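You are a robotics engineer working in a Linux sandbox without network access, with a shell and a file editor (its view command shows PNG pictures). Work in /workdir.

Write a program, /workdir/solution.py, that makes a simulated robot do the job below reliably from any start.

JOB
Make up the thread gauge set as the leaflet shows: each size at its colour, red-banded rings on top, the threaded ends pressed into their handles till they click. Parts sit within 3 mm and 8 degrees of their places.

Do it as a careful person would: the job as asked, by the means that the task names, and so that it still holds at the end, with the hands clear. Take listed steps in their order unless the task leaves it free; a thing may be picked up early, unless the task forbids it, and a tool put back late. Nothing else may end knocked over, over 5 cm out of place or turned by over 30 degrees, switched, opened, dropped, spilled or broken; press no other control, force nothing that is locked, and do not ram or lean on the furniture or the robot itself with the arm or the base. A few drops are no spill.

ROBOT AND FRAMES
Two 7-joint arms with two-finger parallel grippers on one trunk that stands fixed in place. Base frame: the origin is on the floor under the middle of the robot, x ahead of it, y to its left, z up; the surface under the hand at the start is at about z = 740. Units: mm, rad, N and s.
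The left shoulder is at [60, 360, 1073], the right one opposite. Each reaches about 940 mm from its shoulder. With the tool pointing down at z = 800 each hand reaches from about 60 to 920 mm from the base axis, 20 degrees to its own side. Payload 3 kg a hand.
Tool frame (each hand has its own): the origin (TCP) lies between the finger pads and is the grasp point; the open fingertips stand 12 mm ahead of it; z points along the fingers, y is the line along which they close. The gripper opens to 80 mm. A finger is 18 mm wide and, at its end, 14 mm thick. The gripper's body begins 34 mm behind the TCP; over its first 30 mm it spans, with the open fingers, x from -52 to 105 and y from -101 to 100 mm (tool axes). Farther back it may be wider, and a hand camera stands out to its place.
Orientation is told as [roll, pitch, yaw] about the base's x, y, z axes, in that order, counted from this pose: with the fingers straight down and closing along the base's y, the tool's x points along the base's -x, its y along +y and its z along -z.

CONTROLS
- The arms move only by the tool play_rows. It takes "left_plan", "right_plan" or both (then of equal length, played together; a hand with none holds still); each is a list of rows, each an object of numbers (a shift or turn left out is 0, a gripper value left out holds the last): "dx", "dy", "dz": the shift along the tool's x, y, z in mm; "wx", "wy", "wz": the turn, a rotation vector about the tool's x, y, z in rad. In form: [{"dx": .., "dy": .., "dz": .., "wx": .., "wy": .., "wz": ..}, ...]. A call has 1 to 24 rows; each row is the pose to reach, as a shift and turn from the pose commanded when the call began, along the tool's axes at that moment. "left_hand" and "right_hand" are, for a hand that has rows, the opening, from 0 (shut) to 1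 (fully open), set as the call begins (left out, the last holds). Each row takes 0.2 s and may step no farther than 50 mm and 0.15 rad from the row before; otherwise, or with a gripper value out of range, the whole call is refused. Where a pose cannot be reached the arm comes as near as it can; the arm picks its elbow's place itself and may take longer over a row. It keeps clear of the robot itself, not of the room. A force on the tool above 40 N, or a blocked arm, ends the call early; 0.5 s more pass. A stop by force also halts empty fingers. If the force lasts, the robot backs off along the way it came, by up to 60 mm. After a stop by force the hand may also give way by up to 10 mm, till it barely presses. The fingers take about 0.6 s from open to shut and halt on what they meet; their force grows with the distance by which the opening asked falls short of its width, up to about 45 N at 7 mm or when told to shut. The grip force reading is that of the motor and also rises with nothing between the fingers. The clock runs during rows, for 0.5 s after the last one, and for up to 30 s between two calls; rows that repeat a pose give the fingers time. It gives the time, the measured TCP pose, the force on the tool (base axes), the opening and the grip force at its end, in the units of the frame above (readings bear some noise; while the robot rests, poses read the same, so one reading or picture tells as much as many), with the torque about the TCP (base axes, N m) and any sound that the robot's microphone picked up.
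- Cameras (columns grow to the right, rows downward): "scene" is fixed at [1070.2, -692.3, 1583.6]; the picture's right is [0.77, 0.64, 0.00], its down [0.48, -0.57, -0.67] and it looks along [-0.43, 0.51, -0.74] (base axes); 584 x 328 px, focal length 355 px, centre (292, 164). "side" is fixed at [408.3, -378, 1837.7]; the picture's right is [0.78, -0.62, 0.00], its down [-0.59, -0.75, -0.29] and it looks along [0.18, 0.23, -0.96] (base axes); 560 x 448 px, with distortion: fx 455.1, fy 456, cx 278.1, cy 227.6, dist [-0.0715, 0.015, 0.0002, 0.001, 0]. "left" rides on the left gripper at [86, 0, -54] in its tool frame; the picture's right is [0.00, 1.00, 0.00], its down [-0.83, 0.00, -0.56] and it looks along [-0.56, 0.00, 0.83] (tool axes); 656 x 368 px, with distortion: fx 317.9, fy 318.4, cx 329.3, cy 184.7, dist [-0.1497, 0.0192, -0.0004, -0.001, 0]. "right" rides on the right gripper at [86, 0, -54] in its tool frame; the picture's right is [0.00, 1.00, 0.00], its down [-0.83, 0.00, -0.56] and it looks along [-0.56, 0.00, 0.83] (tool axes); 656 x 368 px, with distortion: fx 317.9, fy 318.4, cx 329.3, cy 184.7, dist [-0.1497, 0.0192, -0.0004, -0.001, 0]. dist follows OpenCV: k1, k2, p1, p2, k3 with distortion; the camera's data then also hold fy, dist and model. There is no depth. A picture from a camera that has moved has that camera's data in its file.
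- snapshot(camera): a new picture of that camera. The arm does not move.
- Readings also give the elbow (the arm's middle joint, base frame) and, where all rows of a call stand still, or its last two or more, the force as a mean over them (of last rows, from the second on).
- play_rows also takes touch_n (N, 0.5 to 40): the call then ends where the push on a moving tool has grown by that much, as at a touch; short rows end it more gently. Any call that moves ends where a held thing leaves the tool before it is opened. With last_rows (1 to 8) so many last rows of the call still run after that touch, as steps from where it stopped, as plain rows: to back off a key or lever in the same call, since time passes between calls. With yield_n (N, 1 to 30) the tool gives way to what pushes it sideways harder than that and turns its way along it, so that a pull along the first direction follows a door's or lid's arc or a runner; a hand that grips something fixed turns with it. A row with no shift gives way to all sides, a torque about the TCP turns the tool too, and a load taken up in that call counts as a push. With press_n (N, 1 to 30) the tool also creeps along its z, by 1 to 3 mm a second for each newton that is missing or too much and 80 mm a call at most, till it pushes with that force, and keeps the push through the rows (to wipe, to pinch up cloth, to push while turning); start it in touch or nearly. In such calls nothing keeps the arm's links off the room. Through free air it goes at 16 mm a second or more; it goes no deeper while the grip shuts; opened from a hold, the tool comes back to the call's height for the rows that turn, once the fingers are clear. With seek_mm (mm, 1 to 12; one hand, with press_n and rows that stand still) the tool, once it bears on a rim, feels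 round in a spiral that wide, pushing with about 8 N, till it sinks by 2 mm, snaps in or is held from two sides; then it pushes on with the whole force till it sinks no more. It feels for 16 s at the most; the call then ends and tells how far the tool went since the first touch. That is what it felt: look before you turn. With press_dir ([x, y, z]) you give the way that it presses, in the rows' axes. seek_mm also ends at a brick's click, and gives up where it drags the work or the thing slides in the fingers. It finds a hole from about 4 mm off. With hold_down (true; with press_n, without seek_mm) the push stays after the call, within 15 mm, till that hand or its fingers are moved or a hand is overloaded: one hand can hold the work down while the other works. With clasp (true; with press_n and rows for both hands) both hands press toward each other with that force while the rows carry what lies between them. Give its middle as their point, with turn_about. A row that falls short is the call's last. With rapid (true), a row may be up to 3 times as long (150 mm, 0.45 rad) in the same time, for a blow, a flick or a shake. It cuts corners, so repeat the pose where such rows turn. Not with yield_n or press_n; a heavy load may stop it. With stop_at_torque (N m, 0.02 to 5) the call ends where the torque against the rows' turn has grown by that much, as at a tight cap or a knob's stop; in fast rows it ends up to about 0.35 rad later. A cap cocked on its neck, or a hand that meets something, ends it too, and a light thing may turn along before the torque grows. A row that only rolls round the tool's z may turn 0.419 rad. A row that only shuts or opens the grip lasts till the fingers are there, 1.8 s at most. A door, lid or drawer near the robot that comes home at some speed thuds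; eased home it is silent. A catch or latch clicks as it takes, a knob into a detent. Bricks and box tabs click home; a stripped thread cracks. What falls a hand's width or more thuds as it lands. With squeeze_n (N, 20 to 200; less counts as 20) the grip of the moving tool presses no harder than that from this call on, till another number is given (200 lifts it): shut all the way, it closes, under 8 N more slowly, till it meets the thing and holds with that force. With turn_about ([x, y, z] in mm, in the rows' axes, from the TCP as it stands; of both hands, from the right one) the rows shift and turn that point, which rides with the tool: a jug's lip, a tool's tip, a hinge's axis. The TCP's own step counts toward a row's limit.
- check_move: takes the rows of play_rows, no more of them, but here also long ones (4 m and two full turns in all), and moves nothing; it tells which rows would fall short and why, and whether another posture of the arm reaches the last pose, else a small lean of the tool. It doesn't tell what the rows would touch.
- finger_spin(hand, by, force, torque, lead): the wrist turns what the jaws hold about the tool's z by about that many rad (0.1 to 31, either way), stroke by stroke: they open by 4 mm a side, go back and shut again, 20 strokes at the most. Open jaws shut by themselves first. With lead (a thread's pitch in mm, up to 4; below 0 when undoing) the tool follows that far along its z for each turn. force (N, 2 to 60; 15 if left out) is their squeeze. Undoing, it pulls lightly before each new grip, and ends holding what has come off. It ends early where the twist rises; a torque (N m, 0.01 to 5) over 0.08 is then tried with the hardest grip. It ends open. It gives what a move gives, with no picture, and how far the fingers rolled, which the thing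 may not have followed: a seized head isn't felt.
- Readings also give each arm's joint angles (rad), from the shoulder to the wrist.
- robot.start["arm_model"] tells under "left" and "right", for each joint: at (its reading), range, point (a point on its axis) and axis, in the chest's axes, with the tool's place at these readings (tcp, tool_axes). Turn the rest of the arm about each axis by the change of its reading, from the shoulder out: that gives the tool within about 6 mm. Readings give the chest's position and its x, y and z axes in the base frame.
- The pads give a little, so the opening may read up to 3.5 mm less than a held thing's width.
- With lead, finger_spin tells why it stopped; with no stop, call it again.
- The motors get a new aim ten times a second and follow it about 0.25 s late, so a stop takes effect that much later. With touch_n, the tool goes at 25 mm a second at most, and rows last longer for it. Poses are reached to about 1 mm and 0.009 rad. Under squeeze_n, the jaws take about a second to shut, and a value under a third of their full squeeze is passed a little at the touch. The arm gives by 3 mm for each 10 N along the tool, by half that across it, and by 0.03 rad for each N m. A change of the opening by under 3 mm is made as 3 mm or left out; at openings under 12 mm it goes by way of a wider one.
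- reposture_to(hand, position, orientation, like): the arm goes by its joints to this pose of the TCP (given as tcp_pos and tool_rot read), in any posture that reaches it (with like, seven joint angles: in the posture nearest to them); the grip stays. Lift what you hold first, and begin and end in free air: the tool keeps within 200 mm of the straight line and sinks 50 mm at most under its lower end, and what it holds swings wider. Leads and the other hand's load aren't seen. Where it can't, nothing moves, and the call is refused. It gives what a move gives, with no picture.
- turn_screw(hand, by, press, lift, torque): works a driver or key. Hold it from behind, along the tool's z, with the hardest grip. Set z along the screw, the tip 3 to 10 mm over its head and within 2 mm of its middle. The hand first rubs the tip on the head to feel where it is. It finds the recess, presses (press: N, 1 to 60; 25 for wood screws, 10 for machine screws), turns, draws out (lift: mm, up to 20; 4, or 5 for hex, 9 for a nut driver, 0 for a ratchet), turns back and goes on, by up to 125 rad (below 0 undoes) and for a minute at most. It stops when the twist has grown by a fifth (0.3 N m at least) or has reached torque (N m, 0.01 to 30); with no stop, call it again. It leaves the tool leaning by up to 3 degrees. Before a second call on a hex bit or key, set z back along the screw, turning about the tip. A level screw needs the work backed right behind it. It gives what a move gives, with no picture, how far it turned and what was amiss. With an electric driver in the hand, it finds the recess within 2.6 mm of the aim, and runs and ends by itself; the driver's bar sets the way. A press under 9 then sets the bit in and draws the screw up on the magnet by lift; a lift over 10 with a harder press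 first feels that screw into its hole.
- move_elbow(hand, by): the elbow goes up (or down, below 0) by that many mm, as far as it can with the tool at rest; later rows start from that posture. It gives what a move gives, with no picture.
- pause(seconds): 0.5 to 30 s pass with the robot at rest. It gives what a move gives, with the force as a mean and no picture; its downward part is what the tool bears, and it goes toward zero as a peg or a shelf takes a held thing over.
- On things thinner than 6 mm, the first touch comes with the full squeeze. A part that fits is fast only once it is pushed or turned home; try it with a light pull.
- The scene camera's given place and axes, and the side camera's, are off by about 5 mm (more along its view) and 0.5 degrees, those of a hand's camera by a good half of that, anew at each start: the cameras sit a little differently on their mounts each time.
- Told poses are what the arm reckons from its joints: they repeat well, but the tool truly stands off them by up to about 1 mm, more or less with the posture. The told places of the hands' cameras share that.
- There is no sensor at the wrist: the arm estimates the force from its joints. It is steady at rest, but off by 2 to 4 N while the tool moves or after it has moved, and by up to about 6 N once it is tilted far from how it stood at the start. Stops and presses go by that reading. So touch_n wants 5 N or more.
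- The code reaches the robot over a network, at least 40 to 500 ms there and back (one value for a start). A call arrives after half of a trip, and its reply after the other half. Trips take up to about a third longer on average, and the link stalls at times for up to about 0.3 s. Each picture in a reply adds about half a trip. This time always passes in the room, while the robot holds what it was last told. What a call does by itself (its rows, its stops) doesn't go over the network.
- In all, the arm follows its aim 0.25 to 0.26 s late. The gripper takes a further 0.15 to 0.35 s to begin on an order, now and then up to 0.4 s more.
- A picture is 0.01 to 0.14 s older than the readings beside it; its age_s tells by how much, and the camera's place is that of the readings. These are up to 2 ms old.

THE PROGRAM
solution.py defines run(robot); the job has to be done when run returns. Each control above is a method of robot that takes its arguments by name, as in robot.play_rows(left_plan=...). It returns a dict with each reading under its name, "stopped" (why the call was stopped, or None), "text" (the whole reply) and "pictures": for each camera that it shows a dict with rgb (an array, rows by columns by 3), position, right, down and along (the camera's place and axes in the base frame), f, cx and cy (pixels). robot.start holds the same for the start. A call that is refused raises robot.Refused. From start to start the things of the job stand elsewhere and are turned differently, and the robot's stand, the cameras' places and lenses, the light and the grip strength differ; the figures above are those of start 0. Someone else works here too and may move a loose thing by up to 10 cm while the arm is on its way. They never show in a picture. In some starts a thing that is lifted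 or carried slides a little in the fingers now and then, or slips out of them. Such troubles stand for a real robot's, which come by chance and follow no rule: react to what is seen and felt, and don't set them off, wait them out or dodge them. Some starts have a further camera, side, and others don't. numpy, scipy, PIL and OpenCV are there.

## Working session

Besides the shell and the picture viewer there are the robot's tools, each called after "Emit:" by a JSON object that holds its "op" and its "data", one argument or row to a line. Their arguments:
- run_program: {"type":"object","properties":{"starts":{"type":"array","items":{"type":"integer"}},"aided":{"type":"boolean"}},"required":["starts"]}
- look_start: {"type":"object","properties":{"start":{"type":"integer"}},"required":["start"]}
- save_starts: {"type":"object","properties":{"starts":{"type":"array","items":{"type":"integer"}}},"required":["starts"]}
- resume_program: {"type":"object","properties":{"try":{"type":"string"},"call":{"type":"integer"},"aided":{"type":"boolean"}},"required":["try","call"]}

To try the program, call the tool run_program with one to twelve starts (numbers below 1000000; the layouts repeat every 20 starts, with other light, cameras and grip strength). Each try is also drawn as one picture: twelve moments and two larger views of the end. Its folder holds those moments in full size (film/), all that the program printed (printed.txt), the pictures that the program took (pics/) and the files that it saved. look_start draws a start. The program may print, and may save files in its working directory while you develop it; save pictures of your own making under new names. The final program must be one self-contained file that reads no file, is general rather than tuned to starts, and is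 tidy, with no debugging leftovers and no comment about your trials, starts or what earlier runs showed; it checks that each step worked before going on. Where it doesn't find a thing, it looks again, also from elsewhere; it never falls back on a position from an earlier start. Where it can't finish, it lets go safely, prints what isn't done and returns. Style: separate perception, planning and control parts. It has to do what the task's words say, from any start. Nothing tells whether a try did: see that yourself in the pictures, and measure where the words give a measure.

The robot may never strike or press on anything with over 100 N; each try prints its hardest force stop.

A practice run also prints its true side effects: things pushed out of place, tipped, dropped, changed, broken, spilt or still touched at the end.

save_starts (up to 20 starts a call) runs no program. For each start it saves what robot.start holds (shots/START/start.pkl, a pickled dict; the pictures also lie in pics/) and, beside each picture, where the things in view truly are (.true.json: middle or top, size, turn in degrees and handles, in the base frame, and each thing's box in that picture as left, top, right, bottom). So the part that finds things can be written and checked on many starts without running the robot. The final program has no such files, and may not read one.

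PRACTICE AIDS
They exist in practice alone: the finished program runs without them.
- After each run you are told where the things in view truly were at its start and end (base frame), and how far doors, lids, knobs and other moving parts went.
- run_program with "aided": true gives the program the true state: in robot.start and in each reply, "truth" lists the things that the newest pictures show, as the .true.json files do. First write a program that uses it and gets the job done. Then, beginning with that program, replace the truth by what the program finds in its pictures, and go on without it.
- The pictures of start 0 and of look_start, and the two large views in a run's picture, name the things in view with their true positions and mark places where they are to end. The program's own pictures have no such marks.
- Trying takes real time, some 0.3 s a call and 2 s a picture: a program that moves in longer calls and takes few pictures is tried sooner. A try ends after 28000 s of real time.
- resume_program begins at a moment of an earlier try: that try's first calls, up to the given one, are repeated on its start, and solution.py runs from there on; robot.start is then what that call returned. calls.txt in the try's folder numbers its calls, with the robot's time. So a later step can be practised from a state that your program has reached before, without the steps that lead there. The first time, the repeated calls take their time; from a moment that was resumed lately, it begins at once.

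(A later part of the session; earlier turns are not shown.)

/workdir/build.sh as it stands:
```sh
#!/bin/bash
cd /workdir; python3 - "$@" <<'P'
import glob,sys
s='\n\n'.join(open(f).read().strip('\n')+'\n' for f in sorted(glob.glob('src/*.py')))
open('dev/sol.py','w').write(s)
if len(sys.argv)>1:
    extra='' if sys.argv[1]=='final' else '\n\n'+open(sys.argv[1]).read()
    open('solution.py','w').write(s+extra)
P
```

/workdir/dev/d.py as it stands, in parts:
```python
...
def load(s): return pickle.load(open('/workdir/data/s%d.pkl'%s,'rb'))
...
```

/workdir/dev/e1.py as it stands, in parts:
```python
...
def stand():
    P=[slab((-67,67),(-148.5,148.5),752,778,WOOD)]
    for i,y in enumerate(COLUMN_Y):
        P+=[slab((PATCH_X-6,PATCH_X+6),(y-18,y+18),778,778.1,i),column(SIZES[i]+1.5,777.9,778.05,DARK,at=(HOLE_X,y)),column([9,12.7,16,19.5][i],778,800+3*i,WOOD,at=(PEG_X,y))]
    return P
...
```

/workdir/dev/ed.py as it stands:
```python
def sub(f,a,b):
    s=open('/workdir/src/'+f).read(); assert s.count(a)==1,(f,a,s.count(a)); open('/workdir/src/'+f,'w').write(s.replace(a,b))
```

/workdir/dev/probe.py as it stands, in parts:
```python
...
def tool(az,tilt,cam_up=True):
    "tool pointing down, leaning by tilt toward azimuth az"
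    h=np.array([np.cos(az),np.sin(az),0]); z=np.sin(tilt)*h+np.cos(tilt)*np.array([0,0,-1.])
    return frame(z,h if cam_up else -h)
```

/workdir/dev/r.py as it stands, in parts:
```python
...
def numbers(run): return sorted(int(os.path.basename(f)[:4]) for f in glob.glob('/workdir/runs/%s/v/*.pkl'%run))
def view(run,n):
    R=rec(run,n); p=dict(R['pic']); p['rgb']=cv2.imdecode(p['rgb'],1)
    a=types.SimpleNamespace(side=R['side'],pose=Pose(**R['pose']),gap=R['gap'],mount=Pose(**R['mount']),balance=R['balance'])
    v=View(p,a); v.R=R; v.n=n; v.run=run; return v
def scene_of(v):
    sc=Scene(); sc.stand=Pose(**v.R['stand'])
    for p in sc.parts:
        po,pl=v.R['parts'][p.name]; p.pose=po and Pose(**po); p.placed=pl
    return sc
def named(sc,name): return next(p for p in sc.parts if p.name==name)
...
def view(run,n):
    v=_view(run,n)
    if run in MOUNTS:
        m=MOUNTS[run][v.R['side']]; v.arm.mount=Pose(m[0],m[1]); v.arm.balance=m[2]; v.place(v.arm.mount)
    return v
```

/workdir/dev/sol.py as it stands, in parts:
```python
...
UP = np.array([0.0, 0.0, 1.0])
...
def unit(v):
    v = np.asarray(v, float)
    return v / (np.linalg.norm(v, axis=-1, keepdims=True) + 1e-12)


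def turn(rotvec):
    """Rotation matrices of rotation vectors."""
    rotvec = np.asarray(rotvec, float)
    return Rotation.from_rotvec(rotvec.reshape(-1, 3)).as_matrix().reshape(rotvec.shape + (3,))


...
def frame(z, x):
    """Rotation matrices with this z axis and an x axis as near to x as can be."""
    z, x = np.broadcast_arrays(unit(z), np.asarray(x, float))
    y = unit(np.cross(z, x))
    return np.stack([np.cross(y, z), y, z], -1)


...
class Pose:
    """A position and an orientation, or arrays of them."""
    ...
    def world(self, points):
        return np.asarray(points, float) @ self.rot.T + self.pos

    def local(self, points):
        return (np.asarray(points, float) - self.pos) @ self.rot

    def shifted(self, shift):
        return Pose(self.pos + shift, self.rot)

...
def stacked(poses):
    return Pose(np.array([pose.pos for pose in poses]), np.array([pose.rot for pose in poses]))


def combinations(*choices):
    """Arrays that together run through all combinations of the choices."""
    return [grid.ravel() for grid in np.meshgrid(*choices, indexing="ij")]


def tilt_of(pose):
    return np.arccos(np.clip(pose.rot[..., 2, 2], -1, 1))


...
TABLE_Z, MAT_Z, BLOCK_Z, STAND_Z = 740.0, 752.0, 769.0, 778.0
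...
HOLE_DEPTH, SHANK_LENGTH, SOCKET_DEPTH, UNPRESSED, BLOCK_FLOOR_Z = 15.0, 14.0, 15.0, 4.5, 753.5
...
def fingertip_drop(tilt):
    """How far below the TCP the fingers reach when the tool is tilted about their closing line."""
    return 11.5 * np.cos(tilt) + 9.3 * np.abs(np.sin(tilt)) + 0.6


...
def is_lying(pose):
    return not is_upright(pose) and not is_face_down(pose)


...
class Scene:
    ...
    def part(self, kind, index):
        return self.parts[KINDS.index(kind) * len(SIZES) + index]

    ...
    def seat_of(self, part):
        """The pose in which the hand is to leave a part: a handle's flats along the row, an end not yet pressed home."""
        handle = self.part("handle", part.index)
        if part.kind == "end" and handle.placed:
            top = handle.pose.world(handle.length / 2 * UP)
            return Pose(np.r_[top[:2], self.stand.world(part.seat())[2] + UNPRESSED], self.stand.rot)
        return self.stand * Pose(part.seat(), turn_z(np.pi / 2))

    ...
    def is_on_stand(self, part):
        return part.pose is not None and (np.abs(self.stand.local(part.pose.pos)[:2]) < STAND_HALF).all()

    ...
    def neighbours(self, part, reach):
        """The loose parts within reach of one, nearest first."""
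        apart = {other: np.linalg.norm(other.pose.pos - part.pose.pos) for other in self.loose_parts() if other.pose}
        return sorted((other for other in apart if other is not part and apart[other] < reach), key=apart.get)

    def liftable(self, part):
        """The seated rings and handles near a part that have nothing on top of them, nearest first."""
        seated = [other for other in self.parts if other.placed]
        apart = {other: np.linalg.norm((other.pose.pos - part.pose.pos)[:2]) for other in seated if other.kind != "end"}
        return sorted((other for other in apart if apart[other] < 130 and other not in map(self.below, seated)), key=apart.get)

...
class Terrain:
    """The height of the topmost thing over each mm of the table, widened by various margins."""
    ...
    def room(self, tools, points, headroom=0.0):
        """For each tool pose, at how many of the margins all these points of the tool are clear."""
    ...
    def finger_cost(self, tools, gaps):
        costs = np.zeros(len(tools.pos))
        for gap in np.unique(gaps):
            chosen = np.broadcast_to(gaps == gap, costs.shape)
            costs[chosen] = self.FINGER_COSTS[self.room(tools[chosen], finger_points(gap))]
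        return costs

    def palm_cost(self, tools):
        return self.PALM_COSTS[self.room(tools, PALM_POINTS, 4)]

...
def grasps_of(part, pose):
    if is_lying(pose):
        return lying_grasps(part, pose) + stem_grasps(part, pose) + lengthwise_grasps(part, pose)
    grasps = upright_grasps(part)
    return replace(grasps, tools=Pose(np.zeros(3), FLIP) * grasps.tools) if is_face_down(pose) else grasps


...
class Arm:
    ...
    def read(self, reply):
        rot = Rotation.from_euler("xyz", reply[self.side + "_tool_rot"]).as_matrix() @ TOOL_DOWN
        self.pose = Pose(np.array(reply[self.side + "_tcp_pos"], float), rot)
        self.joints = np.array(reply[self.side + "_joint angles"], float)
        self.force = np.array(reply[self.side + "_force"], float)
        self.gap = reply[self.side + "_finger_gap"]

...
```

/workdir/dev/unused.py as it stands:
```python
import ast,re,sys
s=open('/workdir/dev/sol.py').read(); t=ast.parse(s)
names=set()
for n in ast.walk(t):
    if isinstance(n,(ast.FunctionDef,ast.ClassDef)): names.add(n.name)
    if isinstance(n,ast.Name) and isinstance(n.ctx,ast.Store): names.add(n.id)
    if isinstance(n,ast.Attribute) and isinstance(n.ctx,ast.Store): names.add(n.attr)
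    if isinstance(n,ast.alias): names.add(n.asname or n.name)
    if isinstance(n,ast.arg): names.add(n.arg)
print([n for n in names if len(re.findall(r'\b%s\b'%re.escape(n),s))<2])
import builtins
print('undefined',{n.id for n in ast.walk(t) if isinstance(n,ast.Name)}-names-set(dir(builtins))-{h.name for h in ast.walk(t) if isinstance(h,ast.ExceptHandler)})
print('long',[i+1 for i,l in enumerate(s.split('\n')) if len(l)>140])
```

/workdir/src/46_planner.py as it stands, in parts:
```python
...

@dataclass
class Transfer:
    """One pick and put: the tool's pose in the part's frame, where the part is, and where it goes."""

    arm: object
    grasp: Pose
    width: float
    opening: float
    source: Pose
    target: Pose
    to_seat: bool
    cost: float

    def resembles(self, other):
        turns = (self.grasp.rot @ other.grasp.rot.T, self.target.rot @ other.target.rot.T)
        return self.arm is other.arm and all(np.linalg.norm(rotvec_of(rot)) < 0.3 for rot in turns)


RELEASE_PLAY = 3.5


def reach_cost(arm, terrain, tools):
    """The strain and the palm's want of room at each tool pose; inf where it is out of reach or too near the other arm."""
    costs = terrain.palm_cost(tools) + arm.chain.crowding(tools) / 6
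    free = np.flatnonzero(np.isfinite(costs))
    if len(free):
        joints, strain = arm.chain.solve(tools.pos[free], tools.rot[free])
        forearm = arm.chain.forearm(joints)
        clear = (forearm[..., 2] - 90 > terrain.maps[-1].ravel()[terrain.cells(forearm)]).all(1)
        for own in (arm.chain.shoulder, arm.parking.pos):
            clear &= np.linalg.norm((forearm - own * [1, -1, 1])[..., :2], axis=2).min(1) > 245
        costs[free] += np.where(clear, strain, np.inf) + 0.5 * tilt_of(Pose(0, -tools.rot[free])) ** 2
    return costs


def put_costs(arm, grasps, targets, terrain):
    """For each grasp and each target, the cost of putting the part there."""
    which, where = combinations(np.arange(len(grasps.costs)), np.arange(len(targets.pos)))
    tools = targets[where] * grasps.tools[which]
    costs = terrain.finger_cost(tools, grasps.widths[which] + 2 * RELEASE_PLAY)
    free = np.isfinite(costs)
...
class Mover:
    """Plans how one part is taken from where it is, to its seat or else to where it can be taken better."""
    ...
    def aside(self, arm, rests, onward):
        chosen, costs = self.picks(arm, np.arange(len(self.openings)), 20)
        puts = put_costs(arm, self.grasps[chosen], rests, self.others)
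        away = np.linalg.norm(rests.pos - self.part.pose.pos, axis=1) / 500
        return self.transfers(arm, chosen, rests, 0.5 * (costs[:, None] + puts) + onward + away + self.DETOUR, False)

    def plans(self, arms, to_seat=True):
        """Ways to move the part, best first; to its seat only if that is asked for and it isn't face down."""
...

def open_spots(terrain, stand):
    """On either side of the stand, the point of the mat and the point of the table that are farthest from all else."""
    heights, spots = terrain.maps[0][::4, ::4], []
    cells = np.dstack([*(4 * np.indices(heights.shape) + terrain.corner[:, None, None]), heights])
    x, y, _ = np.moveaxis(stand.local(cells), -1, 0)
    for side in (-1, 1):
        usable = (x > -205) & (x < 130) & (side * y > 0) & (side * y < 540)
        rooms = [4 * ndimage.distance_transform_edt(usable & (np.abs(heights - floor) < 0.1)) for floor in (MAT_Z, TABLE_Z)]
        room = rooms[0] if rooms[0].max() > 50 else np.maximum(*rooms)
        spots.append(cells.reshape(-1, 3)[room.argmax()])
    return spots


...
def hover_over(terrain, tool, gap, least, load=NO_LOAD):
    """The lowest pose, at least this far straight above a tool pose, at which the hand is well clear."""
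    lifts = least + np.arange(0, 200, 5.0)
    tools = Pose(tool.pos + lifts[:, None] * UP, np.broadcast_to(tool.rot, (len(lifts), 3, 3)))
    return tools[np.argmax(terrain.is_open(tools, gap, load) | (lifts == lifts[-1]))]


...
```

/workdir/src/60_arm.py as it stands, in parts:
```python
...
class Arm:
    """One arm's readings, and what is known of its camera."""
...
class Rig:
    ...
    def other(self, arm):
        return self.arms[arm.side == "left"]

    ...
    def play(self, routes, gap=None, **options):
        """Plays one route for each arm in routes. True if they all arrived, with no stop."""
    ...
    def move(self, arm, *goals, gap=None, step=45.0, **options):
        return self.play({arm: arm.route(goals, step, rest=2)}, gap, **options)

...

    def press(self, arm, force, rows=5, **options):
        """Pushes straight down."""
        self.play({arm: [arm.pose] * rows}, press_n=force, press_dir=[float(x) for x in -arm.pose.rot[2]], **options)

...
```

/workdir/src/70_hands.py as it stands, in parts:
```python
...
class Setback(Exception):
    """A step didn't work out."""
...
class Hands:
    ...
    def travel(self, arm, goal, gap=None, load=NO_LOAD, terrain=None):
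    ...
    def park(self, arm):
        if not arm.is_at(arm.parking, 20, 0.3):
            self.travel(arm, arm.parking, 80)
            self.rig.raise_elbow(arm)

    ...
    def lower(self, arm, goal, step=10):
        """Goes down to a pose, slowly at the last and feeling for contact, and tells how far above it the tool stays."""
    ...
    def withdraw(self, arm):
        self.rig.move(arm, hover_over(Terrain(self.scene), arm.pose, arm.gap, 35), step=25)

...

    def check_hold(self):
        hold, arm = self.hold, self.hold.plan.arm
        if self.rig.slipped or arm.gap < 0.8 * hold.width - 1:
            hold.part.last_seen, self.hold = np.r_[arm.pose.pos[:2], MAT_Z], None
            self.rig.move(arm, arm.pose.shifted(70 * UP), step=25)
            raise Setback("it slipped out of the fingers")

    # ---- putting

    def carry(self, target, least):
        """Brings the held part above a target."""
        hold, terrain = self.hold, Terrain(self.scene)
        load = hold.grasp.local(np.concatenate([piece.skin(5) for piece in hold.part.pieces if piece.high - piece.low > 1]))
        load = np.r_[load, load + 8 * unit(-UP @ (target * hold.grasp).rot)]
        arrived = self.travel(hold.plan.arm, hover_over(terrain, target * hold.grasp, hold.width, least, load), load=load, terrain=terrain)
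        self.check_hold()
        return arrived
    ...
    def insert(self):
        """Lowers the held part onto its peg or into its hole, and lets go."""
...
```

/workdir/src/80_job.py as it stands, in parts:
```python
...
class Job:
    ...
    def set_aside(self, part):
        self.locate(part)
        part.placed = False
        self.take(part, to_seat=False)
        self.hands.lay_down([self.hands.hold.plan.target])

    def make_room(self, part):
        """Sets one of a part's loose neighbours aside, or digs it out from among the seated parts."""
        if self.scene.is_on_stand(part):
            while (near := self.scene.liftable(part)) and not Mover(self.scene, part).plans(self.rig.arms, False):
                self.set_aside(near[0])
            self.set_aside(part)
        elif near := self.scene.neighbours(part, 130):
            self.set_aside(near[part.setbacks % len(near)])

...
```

View /workdir/v/m.png

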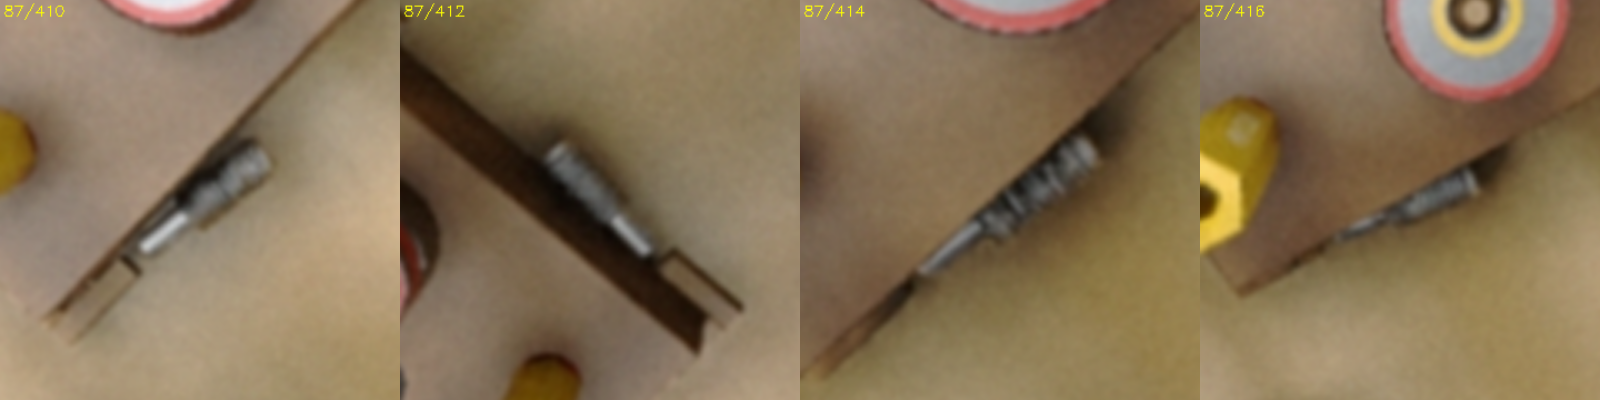

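```bash
cd /workdir && cp -r src v/src_ctx8b && grep -n -A4 -E "^def (is_lying|is_upright|leaning|levelled|is_face_down)" src/*.py | cut -c1-170 && cat > /tmp/e.py <<'E'
import sys; sys.path.insert(0,'/workdir/dev')
from ed import sub
sub('46_planner.py','''def open_spots(terrain, stand):''','''@dataclass
class Stroke:
    """A pose of the shut fingers on top of a lying part, and the shift by which they draw it along."""

    arm: object
    tool: Pose
    shift: np.ndarray


def promise(part, terrain, shift):
    """How much room a part would have after a level shift: for grasps, and round itself. Nil if it can't get there."""
    skin = np.concatenate([piece.skin(4) for piece in part.pieces if piece.high - piece.low > 1])
    skin = skin[skin @ part.pose.rot[2] > -1]
    way = stacked([part.pose.shifted(share * shift) for share in (0.25, 0.5, 0.75, 1)])
    if not terrain.room(way, 0.7 * skin + 0.3 * skin[:, 2:] * UP).all():
        return 0.0
    grasps = grasps_of(part, part.pose)
    costs = grasps.costs + terrain.finger_cost(way[-1] * grasps.tools, grasps.widths + 7)
    return 1 + terrain.room(way[-1:], skin)[0] + 40 / costs.min()


def best_stroke(scene, arms, part):
    """How a lying part that no grasp fits can be drawn into the open, or None.

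    It slides along its axis, and rolls across it half as far as the fingers go.
    """
    terrain, along = Terrain(scene, part), unit(part.pose.rot[:, 2] * [1, 1, 0])
    across = np.cross(UP, along)
    flips, pitches, offsets = combinations([-1, 1], np.radians([0, -12, 12, -24, 24]), [0, -2, 2, -4, 4])
    rots = turn(pitches[:, None] * along) @ frame(-UP, flips[:, None] * across)
    thick = part.pose.world((SHANK_LENGTH / 2 if part.kind == "end" else 10) * UP)
    tools = Pose(thick - (part.width / 2 + fingertip_drop(0.0)) * rots[:, :, 2] + offsets[:, None] * rots[:, :, 0], rots)
    strokes = {}
    for slide, roll in zip(*combinations([0, -22, 22], [0, -3, 3])):
        worth = promise(part, terrain, slide * along + roll * across) if slide or roll else 0
        shift = slide * along + 2 * roll * across
        for arm in arms if worth else ():
            costs = sum(terrain.finger_cost(ends, 0.0) + reach_cost(arm, terrain, ends) for ends in (tools, tools.shifted(shift)))
            costs += 4 * np.abs(pitches) + 0.3 * np.abs(offsets)
            if np.isfinite(costs.min()):
                strokes[0.2 * costs.min() - worth] = Stroke(arm, tools[costs.argmin()], shift)
    return strokes[min(strokes)] if strokes else None


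def open_spots(terrain, stand):''')
sub('70_hands.py','''    # ---- putting
''','''    def draw_out(self, stroke):
        """Draws a lying part along under the shut fingers, which press on it lightly."""
        arm = stroke.arm
        self.park(self.rig.other(arm))
        if not self.travel(arm, hover_over(Terrain(self.scene), stroke.tool, 0, 25), 0):
            raise Setback("the arm didn't get above it")
        self.lower(arm, stroke.tool)
        self.rig.press(arm, 7)
        self.rig.press(arm, 7, 12, stroke.shift)
        self.rig.move(arm, arm.pose.shifted(6 * UP), step=1.5)
        self.withdraw(arm)

    # ---- putting
''')
sub('60_arm.py','''    def press(self, arm, force, rows=5, **options):
        """Pushes straight down."""
        self.play({arm: [arm.pose] * rows}, press_n=force, press_dir=[float(x) for x in -arm.pose.rot[2]], **options)''','''    def press(self, arm, force, rows=5, shift=np.zeros(3), **options):
        """Pushes straight down, while the tool moves by a level shift."""
        poses = [arm.pose.shifted(shift * (row + 1) / rows) for row in range(rows)]
        self.play({arm: poses}, press_n=force, press_dir=[float(x) for x in -arm.pose.rot[2]], **options)''')
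sub('80_job.py','''        """Sets one of a part's loose neighbours aside, or digs it out from among the seated parts."""
        if self.scene.is_on_stand(part):
            while (near := self.scene.liftable(part)) and not Mover(self.scene, part).plans(self.rig.arms, False):
                self.set_aside(near[0])
            self.set_aside(part)
        elif near := self.scene.neighbours(part, 130):
            self.set_aside(near[part.setbacks % len(near)])''','''        """Draws a part into the open, digs it out from among the seated parts, or sets one of its loose neighbours aside."""
        near, on_stand = self.scene.neighbours(part, 130), self.scene.is_on_stand(part)
        may_draw = not part.is_ring and is_lying(part.pose) and (part.setbacks % 2 or not (near or on_stand))
        if may_draw and (stroke := best_stroke(self.scene, self.rig.arms, part)):
            self.hands.draw_out(stroke)
        elif on_stand:
            while (seated := self.scene.liftable(part)) and not Mover(self.scene, part).plans(self.rig.arms, False):
                self.set_aside(seated[0])
            self.set_aside(part)
        elif near:
            self.set_aside(near[part.setbacks // 2 % len(near)])''')
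E
python3 /tmp/e.py; ./build.sh; python3 dev/unused.py; cat > dev/e48.py <<'E'
from r import *
import time
np.set_printoptions(precision=2,suppress=True,linewidth=200)
A=[Arm(load(7)['start'],x) for x in('left','right')]
def show(sc,p):
    t=time.time(); n=len(Mover(sc,p).plans(A)); s=None if n else best_stroke(sc,A,p)
    print(p.name,sc.stand.local(p.pose.pos),p.pose.rot[:,2],'plans',n,s and (s.arm.side,sc.stand.local(s.tool.pos),s.tool.rot[:,2],s.shift),round(time.time()-t,1),flush=True)
    return s
if __name__=='__main__':
    v=view('029_start87',414); sc=scene_of(v); p=named(sc,'M12 end'); s=show(sc,p)
    p.pose=p.pose.shifted(s.shift*[1,.5,0]); show(sc,p)
    for name in('M12 end','M20 end'):
        p=named(sc,name); p.placed=False; r=p.width/2; keep=sc.seat_of(p)
        for x,y,ax in[(0,146+r,(1,0,0)),(-24,146+r,(1,0,0)),(24,-146-r,(1,0,0)),(66.5+r,100,(0,1,0)),(66.5+r,0,(0,1,0)),(-66.5-r,-100,(0,1,0)),(-66.5-r,10,(0,1,0)),(73+r,135,(0,1,0))]:
            p.pose=sc.stand*Pose(np.array([x,y,MAT_Z+r]),frame(np.array(ax,float),UP)); show(sc,p)
        p.pose=keep
E
cd dev && python3 e48.py; grep -n -B3 -A3 "no room" ../runs/024_start2/log.txt | head -24 | cut -c1-150
```

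```text
src/26_search.py:114:def is_upright(pose):
src/26_search.py-115-    return pose.rot[2, 2] > 0.7
src/26_search.py-116-
src/26_search.py-117-
src/26_search.py:118:def is_face_down(pose):
src/26_search.py-119-    return pose.rot[2, 2] < -0.7
src/26_search.py-120-
src/26_search.py-121-
src/26_search.py:122:def is_lying(pose):
src/26_search.py-123-    return not is_upright(pose) and not is_face_down(pose)
src/26_search.py-124-
src/26_search.py-125-
src/26_search.py-126-def mat_edge(stand, point):
--
src/26_search.py:144:def levelled(pose):
src/26_search.py-145-    """The orientation nearest to the pose's in which a part stands or lies level."""
src/26_search.py-146-    if is_lying(pose):
src/26_search.py-147-        return lying_rot(np.arctan2(pose.rot[1, 2], pose.rot[0, 2]))
src/26_search.py-148-    return turn(swing(pose.rot[:, 2], np.sign(pose.rot[2, 2]) * UP)) @ pose.rot
--
src/26_search.py:151:def leaning(pose):
src/26_search.py-152-    """The angle by which a part's axis is off standing or lying level."""
src/26_search.py-153-    return np.arccos(min(abs(levelled(pose)[:, 2] @ pose.rot[:, 2]), 1))
src/26_search.py-154-
src/26_search.py-155-
['__mul__', '__add__']
undefined set()
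long []
M12 end [ 21.47 151.86 757.88] [-0.99  0.1   0.  ] plans 0 ('left', array([ 15.65, 163.54, 772.79]), array([-0.04, -0.4 , -0.91]), array([-21.26,   8.25,   0.  ])) 1.8
M12 end [  0.21 155.98 757.88] [-0.99  0.1   0.  ] plans 0 ('right', array([ -6.16, 162.39, 775.17]), array([-0.02, -0.21, -0.98]), array([-21.26,   8.25,   0.  ])) 2.0
M12 end [  0. 152. 758.] [ 1. -0. -0.] plans 0 ('left', array([  7.  , 163.02, 772.91]), array([-0.  , -0.41, -0.91]), array([ 0.,  6., -0.])) 1.7
M12 end [-24. 152. 758.] [ 1. -0. -0.] plans 0 ('right', array([-17.  , 163.02, 772.91]), array([-0.  , -0.41, -0.91]), array([22.,  6., -0.])) 1.6
M12 end [  24. -152.  758.] [ 1. -0. -0.] plans 0 ('right', array([  31.  , -163.02,  772.91]), array([ 0.  ,  0.41, -0.91]), array([-22.,  -6.,   0.])) 1.6
M12 end [ 72.5 100.  758. ] [0. 1. 0.] plans 0 ('left', array([ 80.18, 107.  , 774.87]), array([-0.21,  0.  , -0.98]), array([  6., -22.,  -0.])) 1.6
M12 end [ 72.5   0.  758. ] [0. 1. 0.] plans 0 None 1.5
M12 end [ -72.5 -100.   758. ] [0. 1. 0.] plans 0 ('left', array([-80.18, -93.  , 774.87]), array([ 0.21, -0.  , -0.98]), array([-6., 22.,  0.])) 1.4
M12 end [-72.5  10.  758. ] [0. 1. 0.] plans 0 ('left', array([-80.18,  17.  , 774.87]), array([ 0.21, -0.  , -0.98]), array([ -6., -22.,   0.])) 1.8
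M12 end [ 79. 135. 758.] [0. 1. 0.] plans 57 None 1.4
M20 end [ -0. 156. 762.] [ 1. -0. -0.] plans 240 None 1.5
M20 end [-24. 156. 762.] [ 1. -0. -0.] plans 84 None 1.3
M20 end [  24. -156.  762.] [ 1. -0. -0.] plans 0 ('right', array([  31.  , -164.99,  782.19]), array([ 0.  ,  0.41, -0.91]), array([-22.,  -6.,   0.])) 1.5
M20 end [ 76.5 100.  762. ] [0. 1. 0.] plans 0 ('left', array([ 87.32, 107.  , 781.38]), array([-0.41,  0.  , -0.91]), array([  6., -22.,  -0.])) 1.5
M20 end [ 76.5   0.  762. ] [0. 1. 0.] plans 0 ('right', array([ 85.49,   7.  , 782.19]), array([-0.41,  0.  , -0.91]), array([  6., -22.,  -0.])) 1.6
M20 end [ -76.5 -100.   762. ] [0. 1. 0.] plans 0 ('left', array([-81.09, -93.  , 783.62]), array([ 0.21, -0.  , -0.98]), array([-6., 22.,  0.])) 1.5
M20 end [-76.5  10.  762. ] [0. 1. 0.] plans 240 None 1.2
M20 end [ 83. 135. 762.] [0. 1. 0.] plans 240 None 1.2
```

```bash
cd /workdir && python3 - <<'E'
s=open('src/46_planner.py').read()
a=s.index('def best_stroke'); b=s.index('def open_spots')
new='''def best_stroke(scene, arms, part):
    """How a lying part that no grasp fits can be drawn into the open, or None.

    It slides along its axis. Across it, it rolls as far under the fingertips as on its floor, and has to stay under them.
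    """
    terrain, along = Terrain(scene, part), unit(part.pose.rot[:, 2] * [1, 1, 0])
    across = np.cross(UP, along)
    flips, pitches, offsets, spots = combinations([-1, 1], np.radians([0, -12, 12, -22, 22, -30, 30]), [0, -2, 2, -4, 4], [7, -1, 15])
    rots = turn(pitches[:, None] * along) @ frame(-UP, flips[:, None] * across)
    onward = flips[:, None] * rots[:, :, 0]
    tips = part.pose.world(spots[:, None] * UP) - part.width / 2 * rots[:, :, 2] + offsets[:, None] * onward
    tools = Pose(tips - fingertip_drop(0.0) * rots[:, :, 2], rots)
    reach = np.array([reach_cost(arm, terrain, tools) for arm in arms])
    starts = reach.min(0) + terrain.finger_cost(tools, 0.0) + 5 * np.abs(pitches) + 0.2 * np.abs(offsets) + 0.2 * np.abs(spots - 7)
    strokes = {}
    for slide, roll in zip(*combinations([0, -22, 22], [0, -3, 3, -6, 6, -10, 10])):
        shifts = slide * along + roll * (across + onward)
        ends = tools.shifted(shifts)
        costs = starts + terrain.finger_cost(ends, 0.0) + terrain.palm_cost(ends) + np.where(np.abs(offsets + roll) > 6, np.inf, 0)
        i = costs.argmin()
        if (slide or roll) and np.isfinite(costs[i]) and (worth := promise(part, terrain, slide * along + roll * across)):
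            strokes[0.2 * costs[i] - worth] = Stroke(arms[reach[:, i].argmin()], tools[i], shifts[i] * [1, 1, 0])
    return strokes[min(strokes)] if strokes else None


'''
open('src/46_planner.py','w').write(s[:a]+new+s[b:])
s=open('dev/e48.py').read()
s=s.replace("p.pose=p.pose.shifted(s.shift*[1,.5,0]); show(sc,p)","chain(sc,p)").replace("frame(np.array(ax,float),UP)); show(sc,p)","frame(np.array(ax,float),UP)); chain(sc,p)")
s=s.replace("if __name__","""def chain(sc,p):
    out=[]; st=sc.stand.local(p.pose.pos); t=time.time()
    for k in range(6):
        if Mover(sc,p).plans(A): out.append('ok'); break
        s=best_stroke(sc,A,p)
        if not s: out.append('NONE'); break
        ax=p.pose.rot[:,2]; sl=(s.shift@ax)*ax; p.pose=p.pose.shifted(sl+(s.shift-sl)/2); out.append('%s%d%s'%(s.arm.side[0],np.degrees(tilt_of(Pose(0,-s.tool.rot))),s.shift[:2].round()))
    print(p.name,st,*out,round(time.time()-t),flush=True)
if __name__""")
open('dev/e48.py','w').write(s)
E
./build.sh; python3 dev/unused.py; cd dev && python3 e48.py; cd ..; sed -i "1s/.*/ONLY='M12 end'/" dev/t_only.py; ./build.sh dev/t_only.py
```

```text
['__mul__', '__add__']
undefined set()
long []
M12 end [ 21.47 151.86 757.88] [-0.99  0.1   0.  ] plans 0 ('right', array([  7.49, 162.41, 773.55]), array([-0.05, -0.5 , -0.87]), array([-20.72,  13.42,  -0.  ])) 1.7
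M12 end [ 21.47 151.86 757.88] r30[-21.  13.] ok 3
M12 end [  0. 152. 758.] r30[ 0. 11.] ok 3
M12 end [-24. 152. 758.] r30[22. 11.] ok 3
M12 end [  24. -152.  758.] r30[-22. -11.] ok 3
M12 end [ 72.5 100.  758. ] l30[ 11. -22.] l30[ 19. -22.] ok 5
M12 end [ 72.5   0.  758. ] r30[11. 22.] r30[19. 22.] ok 4
M12 end [ -72.5 -100.   758. ] l30[-11.  22.] ok 2
M12 end [-72.5  10.  758. ] l30[-11.  22.] ok 3
M12 end [ 79. 135. 758.] ok 1
M20 end [ -0. 156. 762.] ok 1
M20 end [-24. 156. 762.] ok 1
M20 end [  24. -156.  762.] r30[-22. -19.] ok 3
M20 end [ 76.5 100.  762. ] l30[ 19. -22.] ok 4
M20 end [ 76.5   0.  762. ] r30[19. 22.] ok 4
M20 end [ -76.5 -100.   762. ] l30[-19.  22.] ok 4
M20 end [-76.5  10.  762. ] ok 1
M20 end [ 83. 135. 762.] ok 1
```

Emit:
{"op": "resume_program", "data": {
  "try": "029_start87",
  "call": 413,
  "aided": true
}}

```text
start 87: the program ran to its end; ended at 1448 s after 239 calls; force stops 1, the hardest at 40 N; side effects: none; picture: runs/030_start87/film.png
truly, at the start (base frame, mm): twelve millimetre go ring middle [282.0, 180.0, 747.0], turned -52.0 degrees; twelve millimetre no-go ring middle [490.0, 257.0, 757.0], turned -4.0 degrees; yellow plug gauge handle middle [555.0, 240.0, 791.0], turned -90.0 degrees; sixteen millimetre go ring middle [468.0, 165.0, 760.0], turned -90.0 degrees; sixteen millimetre no-go ring middle [402.0, 239.0, 758.0], turned -17.0 degrees; green plug gauge handle middle [561.0, 110.0, 789.0], turned -21.0 degrees; twenty millimetre go ring middle [305.0, -167.0, 755.0], turned 165.0 degrees; twenty millimetre no-go ring middle [468.0, -323.0, 758.0], turned -90.0 degrees; blue plug gauge handle middle [535.0, -354.0, 789.0], turned -95.0 degrees; twenty-four millimetre go ring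 middle [468.0, -235.0, 762.0], turned -90.0 degrees; twenty-four millimetre no-go ring middle [326.0, -314.0, 758.0], turned 28.0 degrees; purple plug gauge handle middle [534.0, -275.0, 790.0], turned 59.0 degrees; twelve millimetre go end middle [465.0, 323.0, 758.0], turned -168.0 degrees; sixteen millimetre go end middle [405.0, 303.0, 760.0], turned -129.0 degrees; twenty millimetre go end middle [476.0, -415.0, 762.0], turned 11.0 degrees; twenty-four millimetre go end middle [372.0, -424.0, 764.0], turned 26.0 degrees
truly, at the end (base frame, mm): twelve millimetre go ring middle [442.0, 77.0, 785.0], turned -53.0 degrees; twelve millimetre no-go ring middle [442.0, 77.0, 797.0], turned -3.0 degrees; yellow plug gauge handle middle [503.0, 78.0, 800.0], turned -90.0 degrees; sixteen millimetre go ring middle [442.0, 15.0, 786.0], turned -105.0 degrees; sixteen millimetre no-go ring middle [442.0, 15.0, 800.0], turned -17.0 degrees; green plug gauge handle middle [503.0, 14.0, 800.0], turned -29.0 degrees; twenty millimetre go ring middle [442.0, -56.0, 787.0], turned 169.0 degrees; twenty millimetre no-go ring middle [442.0, -56.0, 802.0], turned -90.0 degrees; blue plug gauge handle middle [502.0, -56.0, 800.0], turned -90.0 degrees; twenty-four millimetre go ring middle [441.0, -134.0, 788.0], turned -75.0 degrees; twenty-four millimetre no-go ring middle [442.0, -135.0, 805.0], turned 132.0 degrees; purple plug gauge handle middle [502.0, -134.0, 800.0], turned 30.0 degrees; twelve millimetre go end middle [447.0, 122.0, 758.0], turned -93.0 degrees; sixteen millimetre go end middle [503.0, 14.0, 843.0], turned 116.0 degrees; twenty millimetre go end middle [502.0, -56.0, 844.0], turned 93.0 degrees; twenty-four millimetre go end middle [502.0, -134.0, 845.0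], turned -12.0 degrees
Not done: M12 go ring, M16 go ring, M20 go ring, M24 go ring, M20 handle, M12 end, M16 end, M20 end, M24 end.
```

```bash
cd /workdir; ./build.sh final; sed -n '/^[0-9]* [0-9]* placed/,$p' runs/030_start87/log.txt | grep -v "move [lr]" | sed -E 's/ +/ /g' | cut -c1-190 | head -70; grep SURVEY runs/030_start87/log.txt | cut -c1-300
```

```text
51 160 placed ['M12 no-go ring', 'M16 no-go ring', 'M20 no-go ring', 'M24 no-go ring', 'M16 handle', 'M24 handle']
51 160 == M12 handle clock 942.3
54 185 review M12 handle True [0.37, 0.36] err [-1. 0.4 0.9] t0/0 seat [ 0.1 -0.3 -0.1] yaw -90.0
56 188 review M12 handle True [0.36, 0.35] err [-1. 0.6 0.9] t0/0 seat [0.1 0.3 0.1] yaw -90.0
56 188 == M12 end clock 981.5
59 196 review M12 end False [-0.29] err [ -41.2 -155.1 26. ] t90/90 seat 
63 206 SEEK M12 end None
84 262 SURVEY [459.7 -34.9 0.2] [('M12 go ring', 'None'), ('M16 go ring', 'None'), ('M20 go ring', 'None'), ('M24 go ring', 'err [1.4 0.3 6. ] t19/0'), ('M20 end', 'None'), ('M24 end', 'err 
114 353 SURVEY [459.6 -34.9 0.4] [('M12 go ring', 'None'), ('M16 go ring', 'None'), ('M20 go ring', 'None'), ('M24 go ring', 'err [-0.6 0.2 8.3] t12/0'), ('M20 end', 'None')]
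117 381 review M12 end True [0.27, 0.2] err [-0.7 0.8 0. ] t90/90 seat 
117 383 SETBACK there is no room to take it
117 383 MAKE ROOM
121 399 play r {'touch_n': 8.0} [467.7 128.5 772.9] F [ 1.3 -0.9 1.2] g 0.0 
122 410 play r {'press_n': 7} [467.7 130. 772.1] F [2.5 0.1 6.6] g 0.0 
123 436 play r {'press_n': 7} [448.1 141.4 767.1] F [ 5.8 -4.2 5.9] g 0.0 
134 463 SEEK M12 end err [-1.1 0.3 0. ] t90/90
136 468 review M12 handle True [0.38] err [-0.6 0.5 0.5] t0/0 seat [ 0.4 0.1 -0.3] yaw -90.0
136 468 == M12 end clock 1180.8
138 472 review M12 end True [0.03, 0.03] err [-0.9 0.4 0. ] t90/90 seat 
138 473 SETBACK there is no room to take it
138 473 MAKE ROOM
143 486 play r {'touch_n': 8.0} [470. 126.3 773.6] F [ 1.2 -0.9 1.1] g 0.0 
144 495 play r {'press_n': 7} [470.1 127.8 772.6] F [ 0.9 -0.1 6.4] g 0.0 
145 521 play r {'press_n': 7} [451.5 140.4 767.2] F [ 5.2 -4.8 9.1] g 0.0 
154 546 SEEK M12 end err [-0.3 0.7 0. ] t90/90
156 550 review M12 handle True [0.36] err [-0.9 0.5 0.6] t0/0 seat [ 0.3 0.1 -0. ] yaw -90.0
156 550 == M12 end clock 1235.6
158 554 review M12 end True [0.17, 0.17] err [-0.8 1. 0. ] t90/90 seat 
158 556 SETBACK there is no room to take it
158 556 MAKE ROOM
162 569 play r {'touch_n': 8.0} [450.3 127.4 773. ] F [ 0.8 -1.6 2.3] g 0.0 
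163 578 play r {'press_n': 7} [450.1 128.5 772.4] F [-0.2 -0.7 6.5] g 0.0 
164 601 play r {'press_n': 7} [431.2 139.6 767. ] F [ 6.5 -3.4 6.7] g 0.0 
167 614 play l {} [ 399.2 296.8 1127.8] F [-0.7 0.5 0.8] g 79.9 left hand out of reach, approached as far as the arm can: row 10 (row 10: the arm would meet the other arm; short by 17.0 mm a
187 665 SURVEY [459.5 -34.9 0.3] [('M12 go ring', 'None'), ('M16 go ring', 'None'), ('M20 go ring', 'None'), ('M24 go ring', 'err [1.4 0. 7.2] t18/0'), ('M20 end', 'None')]
217 764 SURVEY [459.5 -35. 0.5] [('M12 go ring', 'None'), ('M16 go ring', 'None'), ('M20 go ring', 'None'), ('M24 go ring', 'err [-0.4 -0.1 7.4] t14/0'), ('M20 end', 'None')]
217 764 == M12 end clock 1354.3
220 786 review M12 end True [0.21, 0.27] err [-1.3 0.1 0. ] t90/90 seat 
220 787 SETBACK there is no room to take it
220 787 MAKE ROOM
225 802 play r {'touch_n': 8.0} [438.8 126.5 772.8] F [ 2.4 -2. 1.6] g 0.0 
226 812 play r {'press_n': 7} [439. 127.8 772.5] F [ 2.9 -0.8 7. ] g 0.0 
227 834 play r {'press_n': 7} [439.6 138.4 769.4] F [ 3.5 -1.9 5.2] g 0.0 
236 857 SEEK M12 end err [-0.7 0.6 0. ] t90/90
238 862 review M12 handle True [0.37] err [-0.4 0.7 0.4] t0/0 seat [ 0.3 0.1 -0.2] yaw -90.0
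239 865 END 1448.3 MB 662 cpu 271
21 60 SURVEY [459.6 -34.9   0.2] [('M12 go ring', 'None'), ('M16 go ring', 'None'), ('M20 go ring', 'None'), ('M24 go ring', 'None'), ('M24 handle', 'None'), ('M16 end', 'None'), ('M20 end', 'None')]
51 160 SURVEY [459.7 -34.9   0.3] [('M12 go ring', 'None'), ('M16 go ring', 'None'), ('M20 go ring', 'None'), ('M24 go ring', 'None'), ('M12 end', 'err [ -41.2 -155.1   26. ] t90/90'), ('M16 end', 'err [-24.  103.5 -83. ] t90/0'), ('M20 end', 'None'), ('M24 end', 'None')]
84 262 SURVEY [459.7 -34.9   0.2] [('M12 go ring', 'None'), ('M16 go ring', 'None'), ('M20 go ring', 'None'), ('M24 go ring', 'err [1.4 0.3 6. ] t19/0'), ('M20 end', 'None'), ('M24 end', 'err [-73.1 226.4 -17.9] t0/0')]
114 353 SURVEY [459.6 -34.9   0.4] [('M12 go ring', 'None'), ('M16 go ring', 'None'), ('M20 go ring', 'None'), ('M24 go ring', 'err [-0.6  0.2  8.3] t12/0'), ('M20 end', 'None')]
187 665 SURVEY [459.5 -34.9   0.3] [('M12 go ring', 'None'), ('M16 go ring', 'None'), ('M20 go ring', 'None'), ('M24 go ring', 'err [1.4 0.  7.2] t18/0'), ('M20 end', 'None')]
217 764 SURVEY [459.5 -35.    0.5] [('M12 go ring', 'None'), ('M16 go ring', 'None'), ('M20 go ring', 'None'), ('M24 go ring', 'err [-0.4 -0.1  7.4] t14/0'), ('M20 end', 'None')]
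```

```bash
cd /workdir/dev && python3 - <<'E'
from r import *
from e48 import A
np.set_printoptions(precision=1,suppress=True)
run='030_start87'; N=numbers(run)
for n in (117,138,158,220,236):
    k=max(k for k in N if k<=n); v=view(run,k); sc=scene_of(v); t=v.R['truth']['M12 end']; print(k,sc.stand.local(t['centre']),t['yaw'])
v=view('029_start87',414); sc=scene_of(v); p=named(sc,'M12 end')
for x in (-13,0,10):
    out=[]
    for y in (153,155,157,159,161):
        p.pose=sc.stand*Pose(np.array([x,y,758.]),frame(np.array([-1.,0,0]),UP)); m=Mover(sc,p); out.append((y,len(m.openings),len(m.plans(A,False))))
    print(x,out)
E
```

```text
117 [ 22.5 151.9 757.6] -96.0
138 [ 10.1 151.9 757.7] 84.0
158 [ -1.7 151.9 757.9] 85.0
220 [-12.5 152.  757.5] -94.0
236 [-12.9 157.  757.9] -93.0
-13 [(153, 0, 0), (155, 4, 0), (157, 12, 0), (159, 22, 57), (161, 36, 173)]
0 [(153, 4, 0), (155, 12, 0), (157, 26, 49), (159, 36, 218), (161, 58, 240)]
10 [(153, 4, 0), (155, 12, 0), (157, 26, 49), (159, 36, 218), (161, 58, 240)]
```

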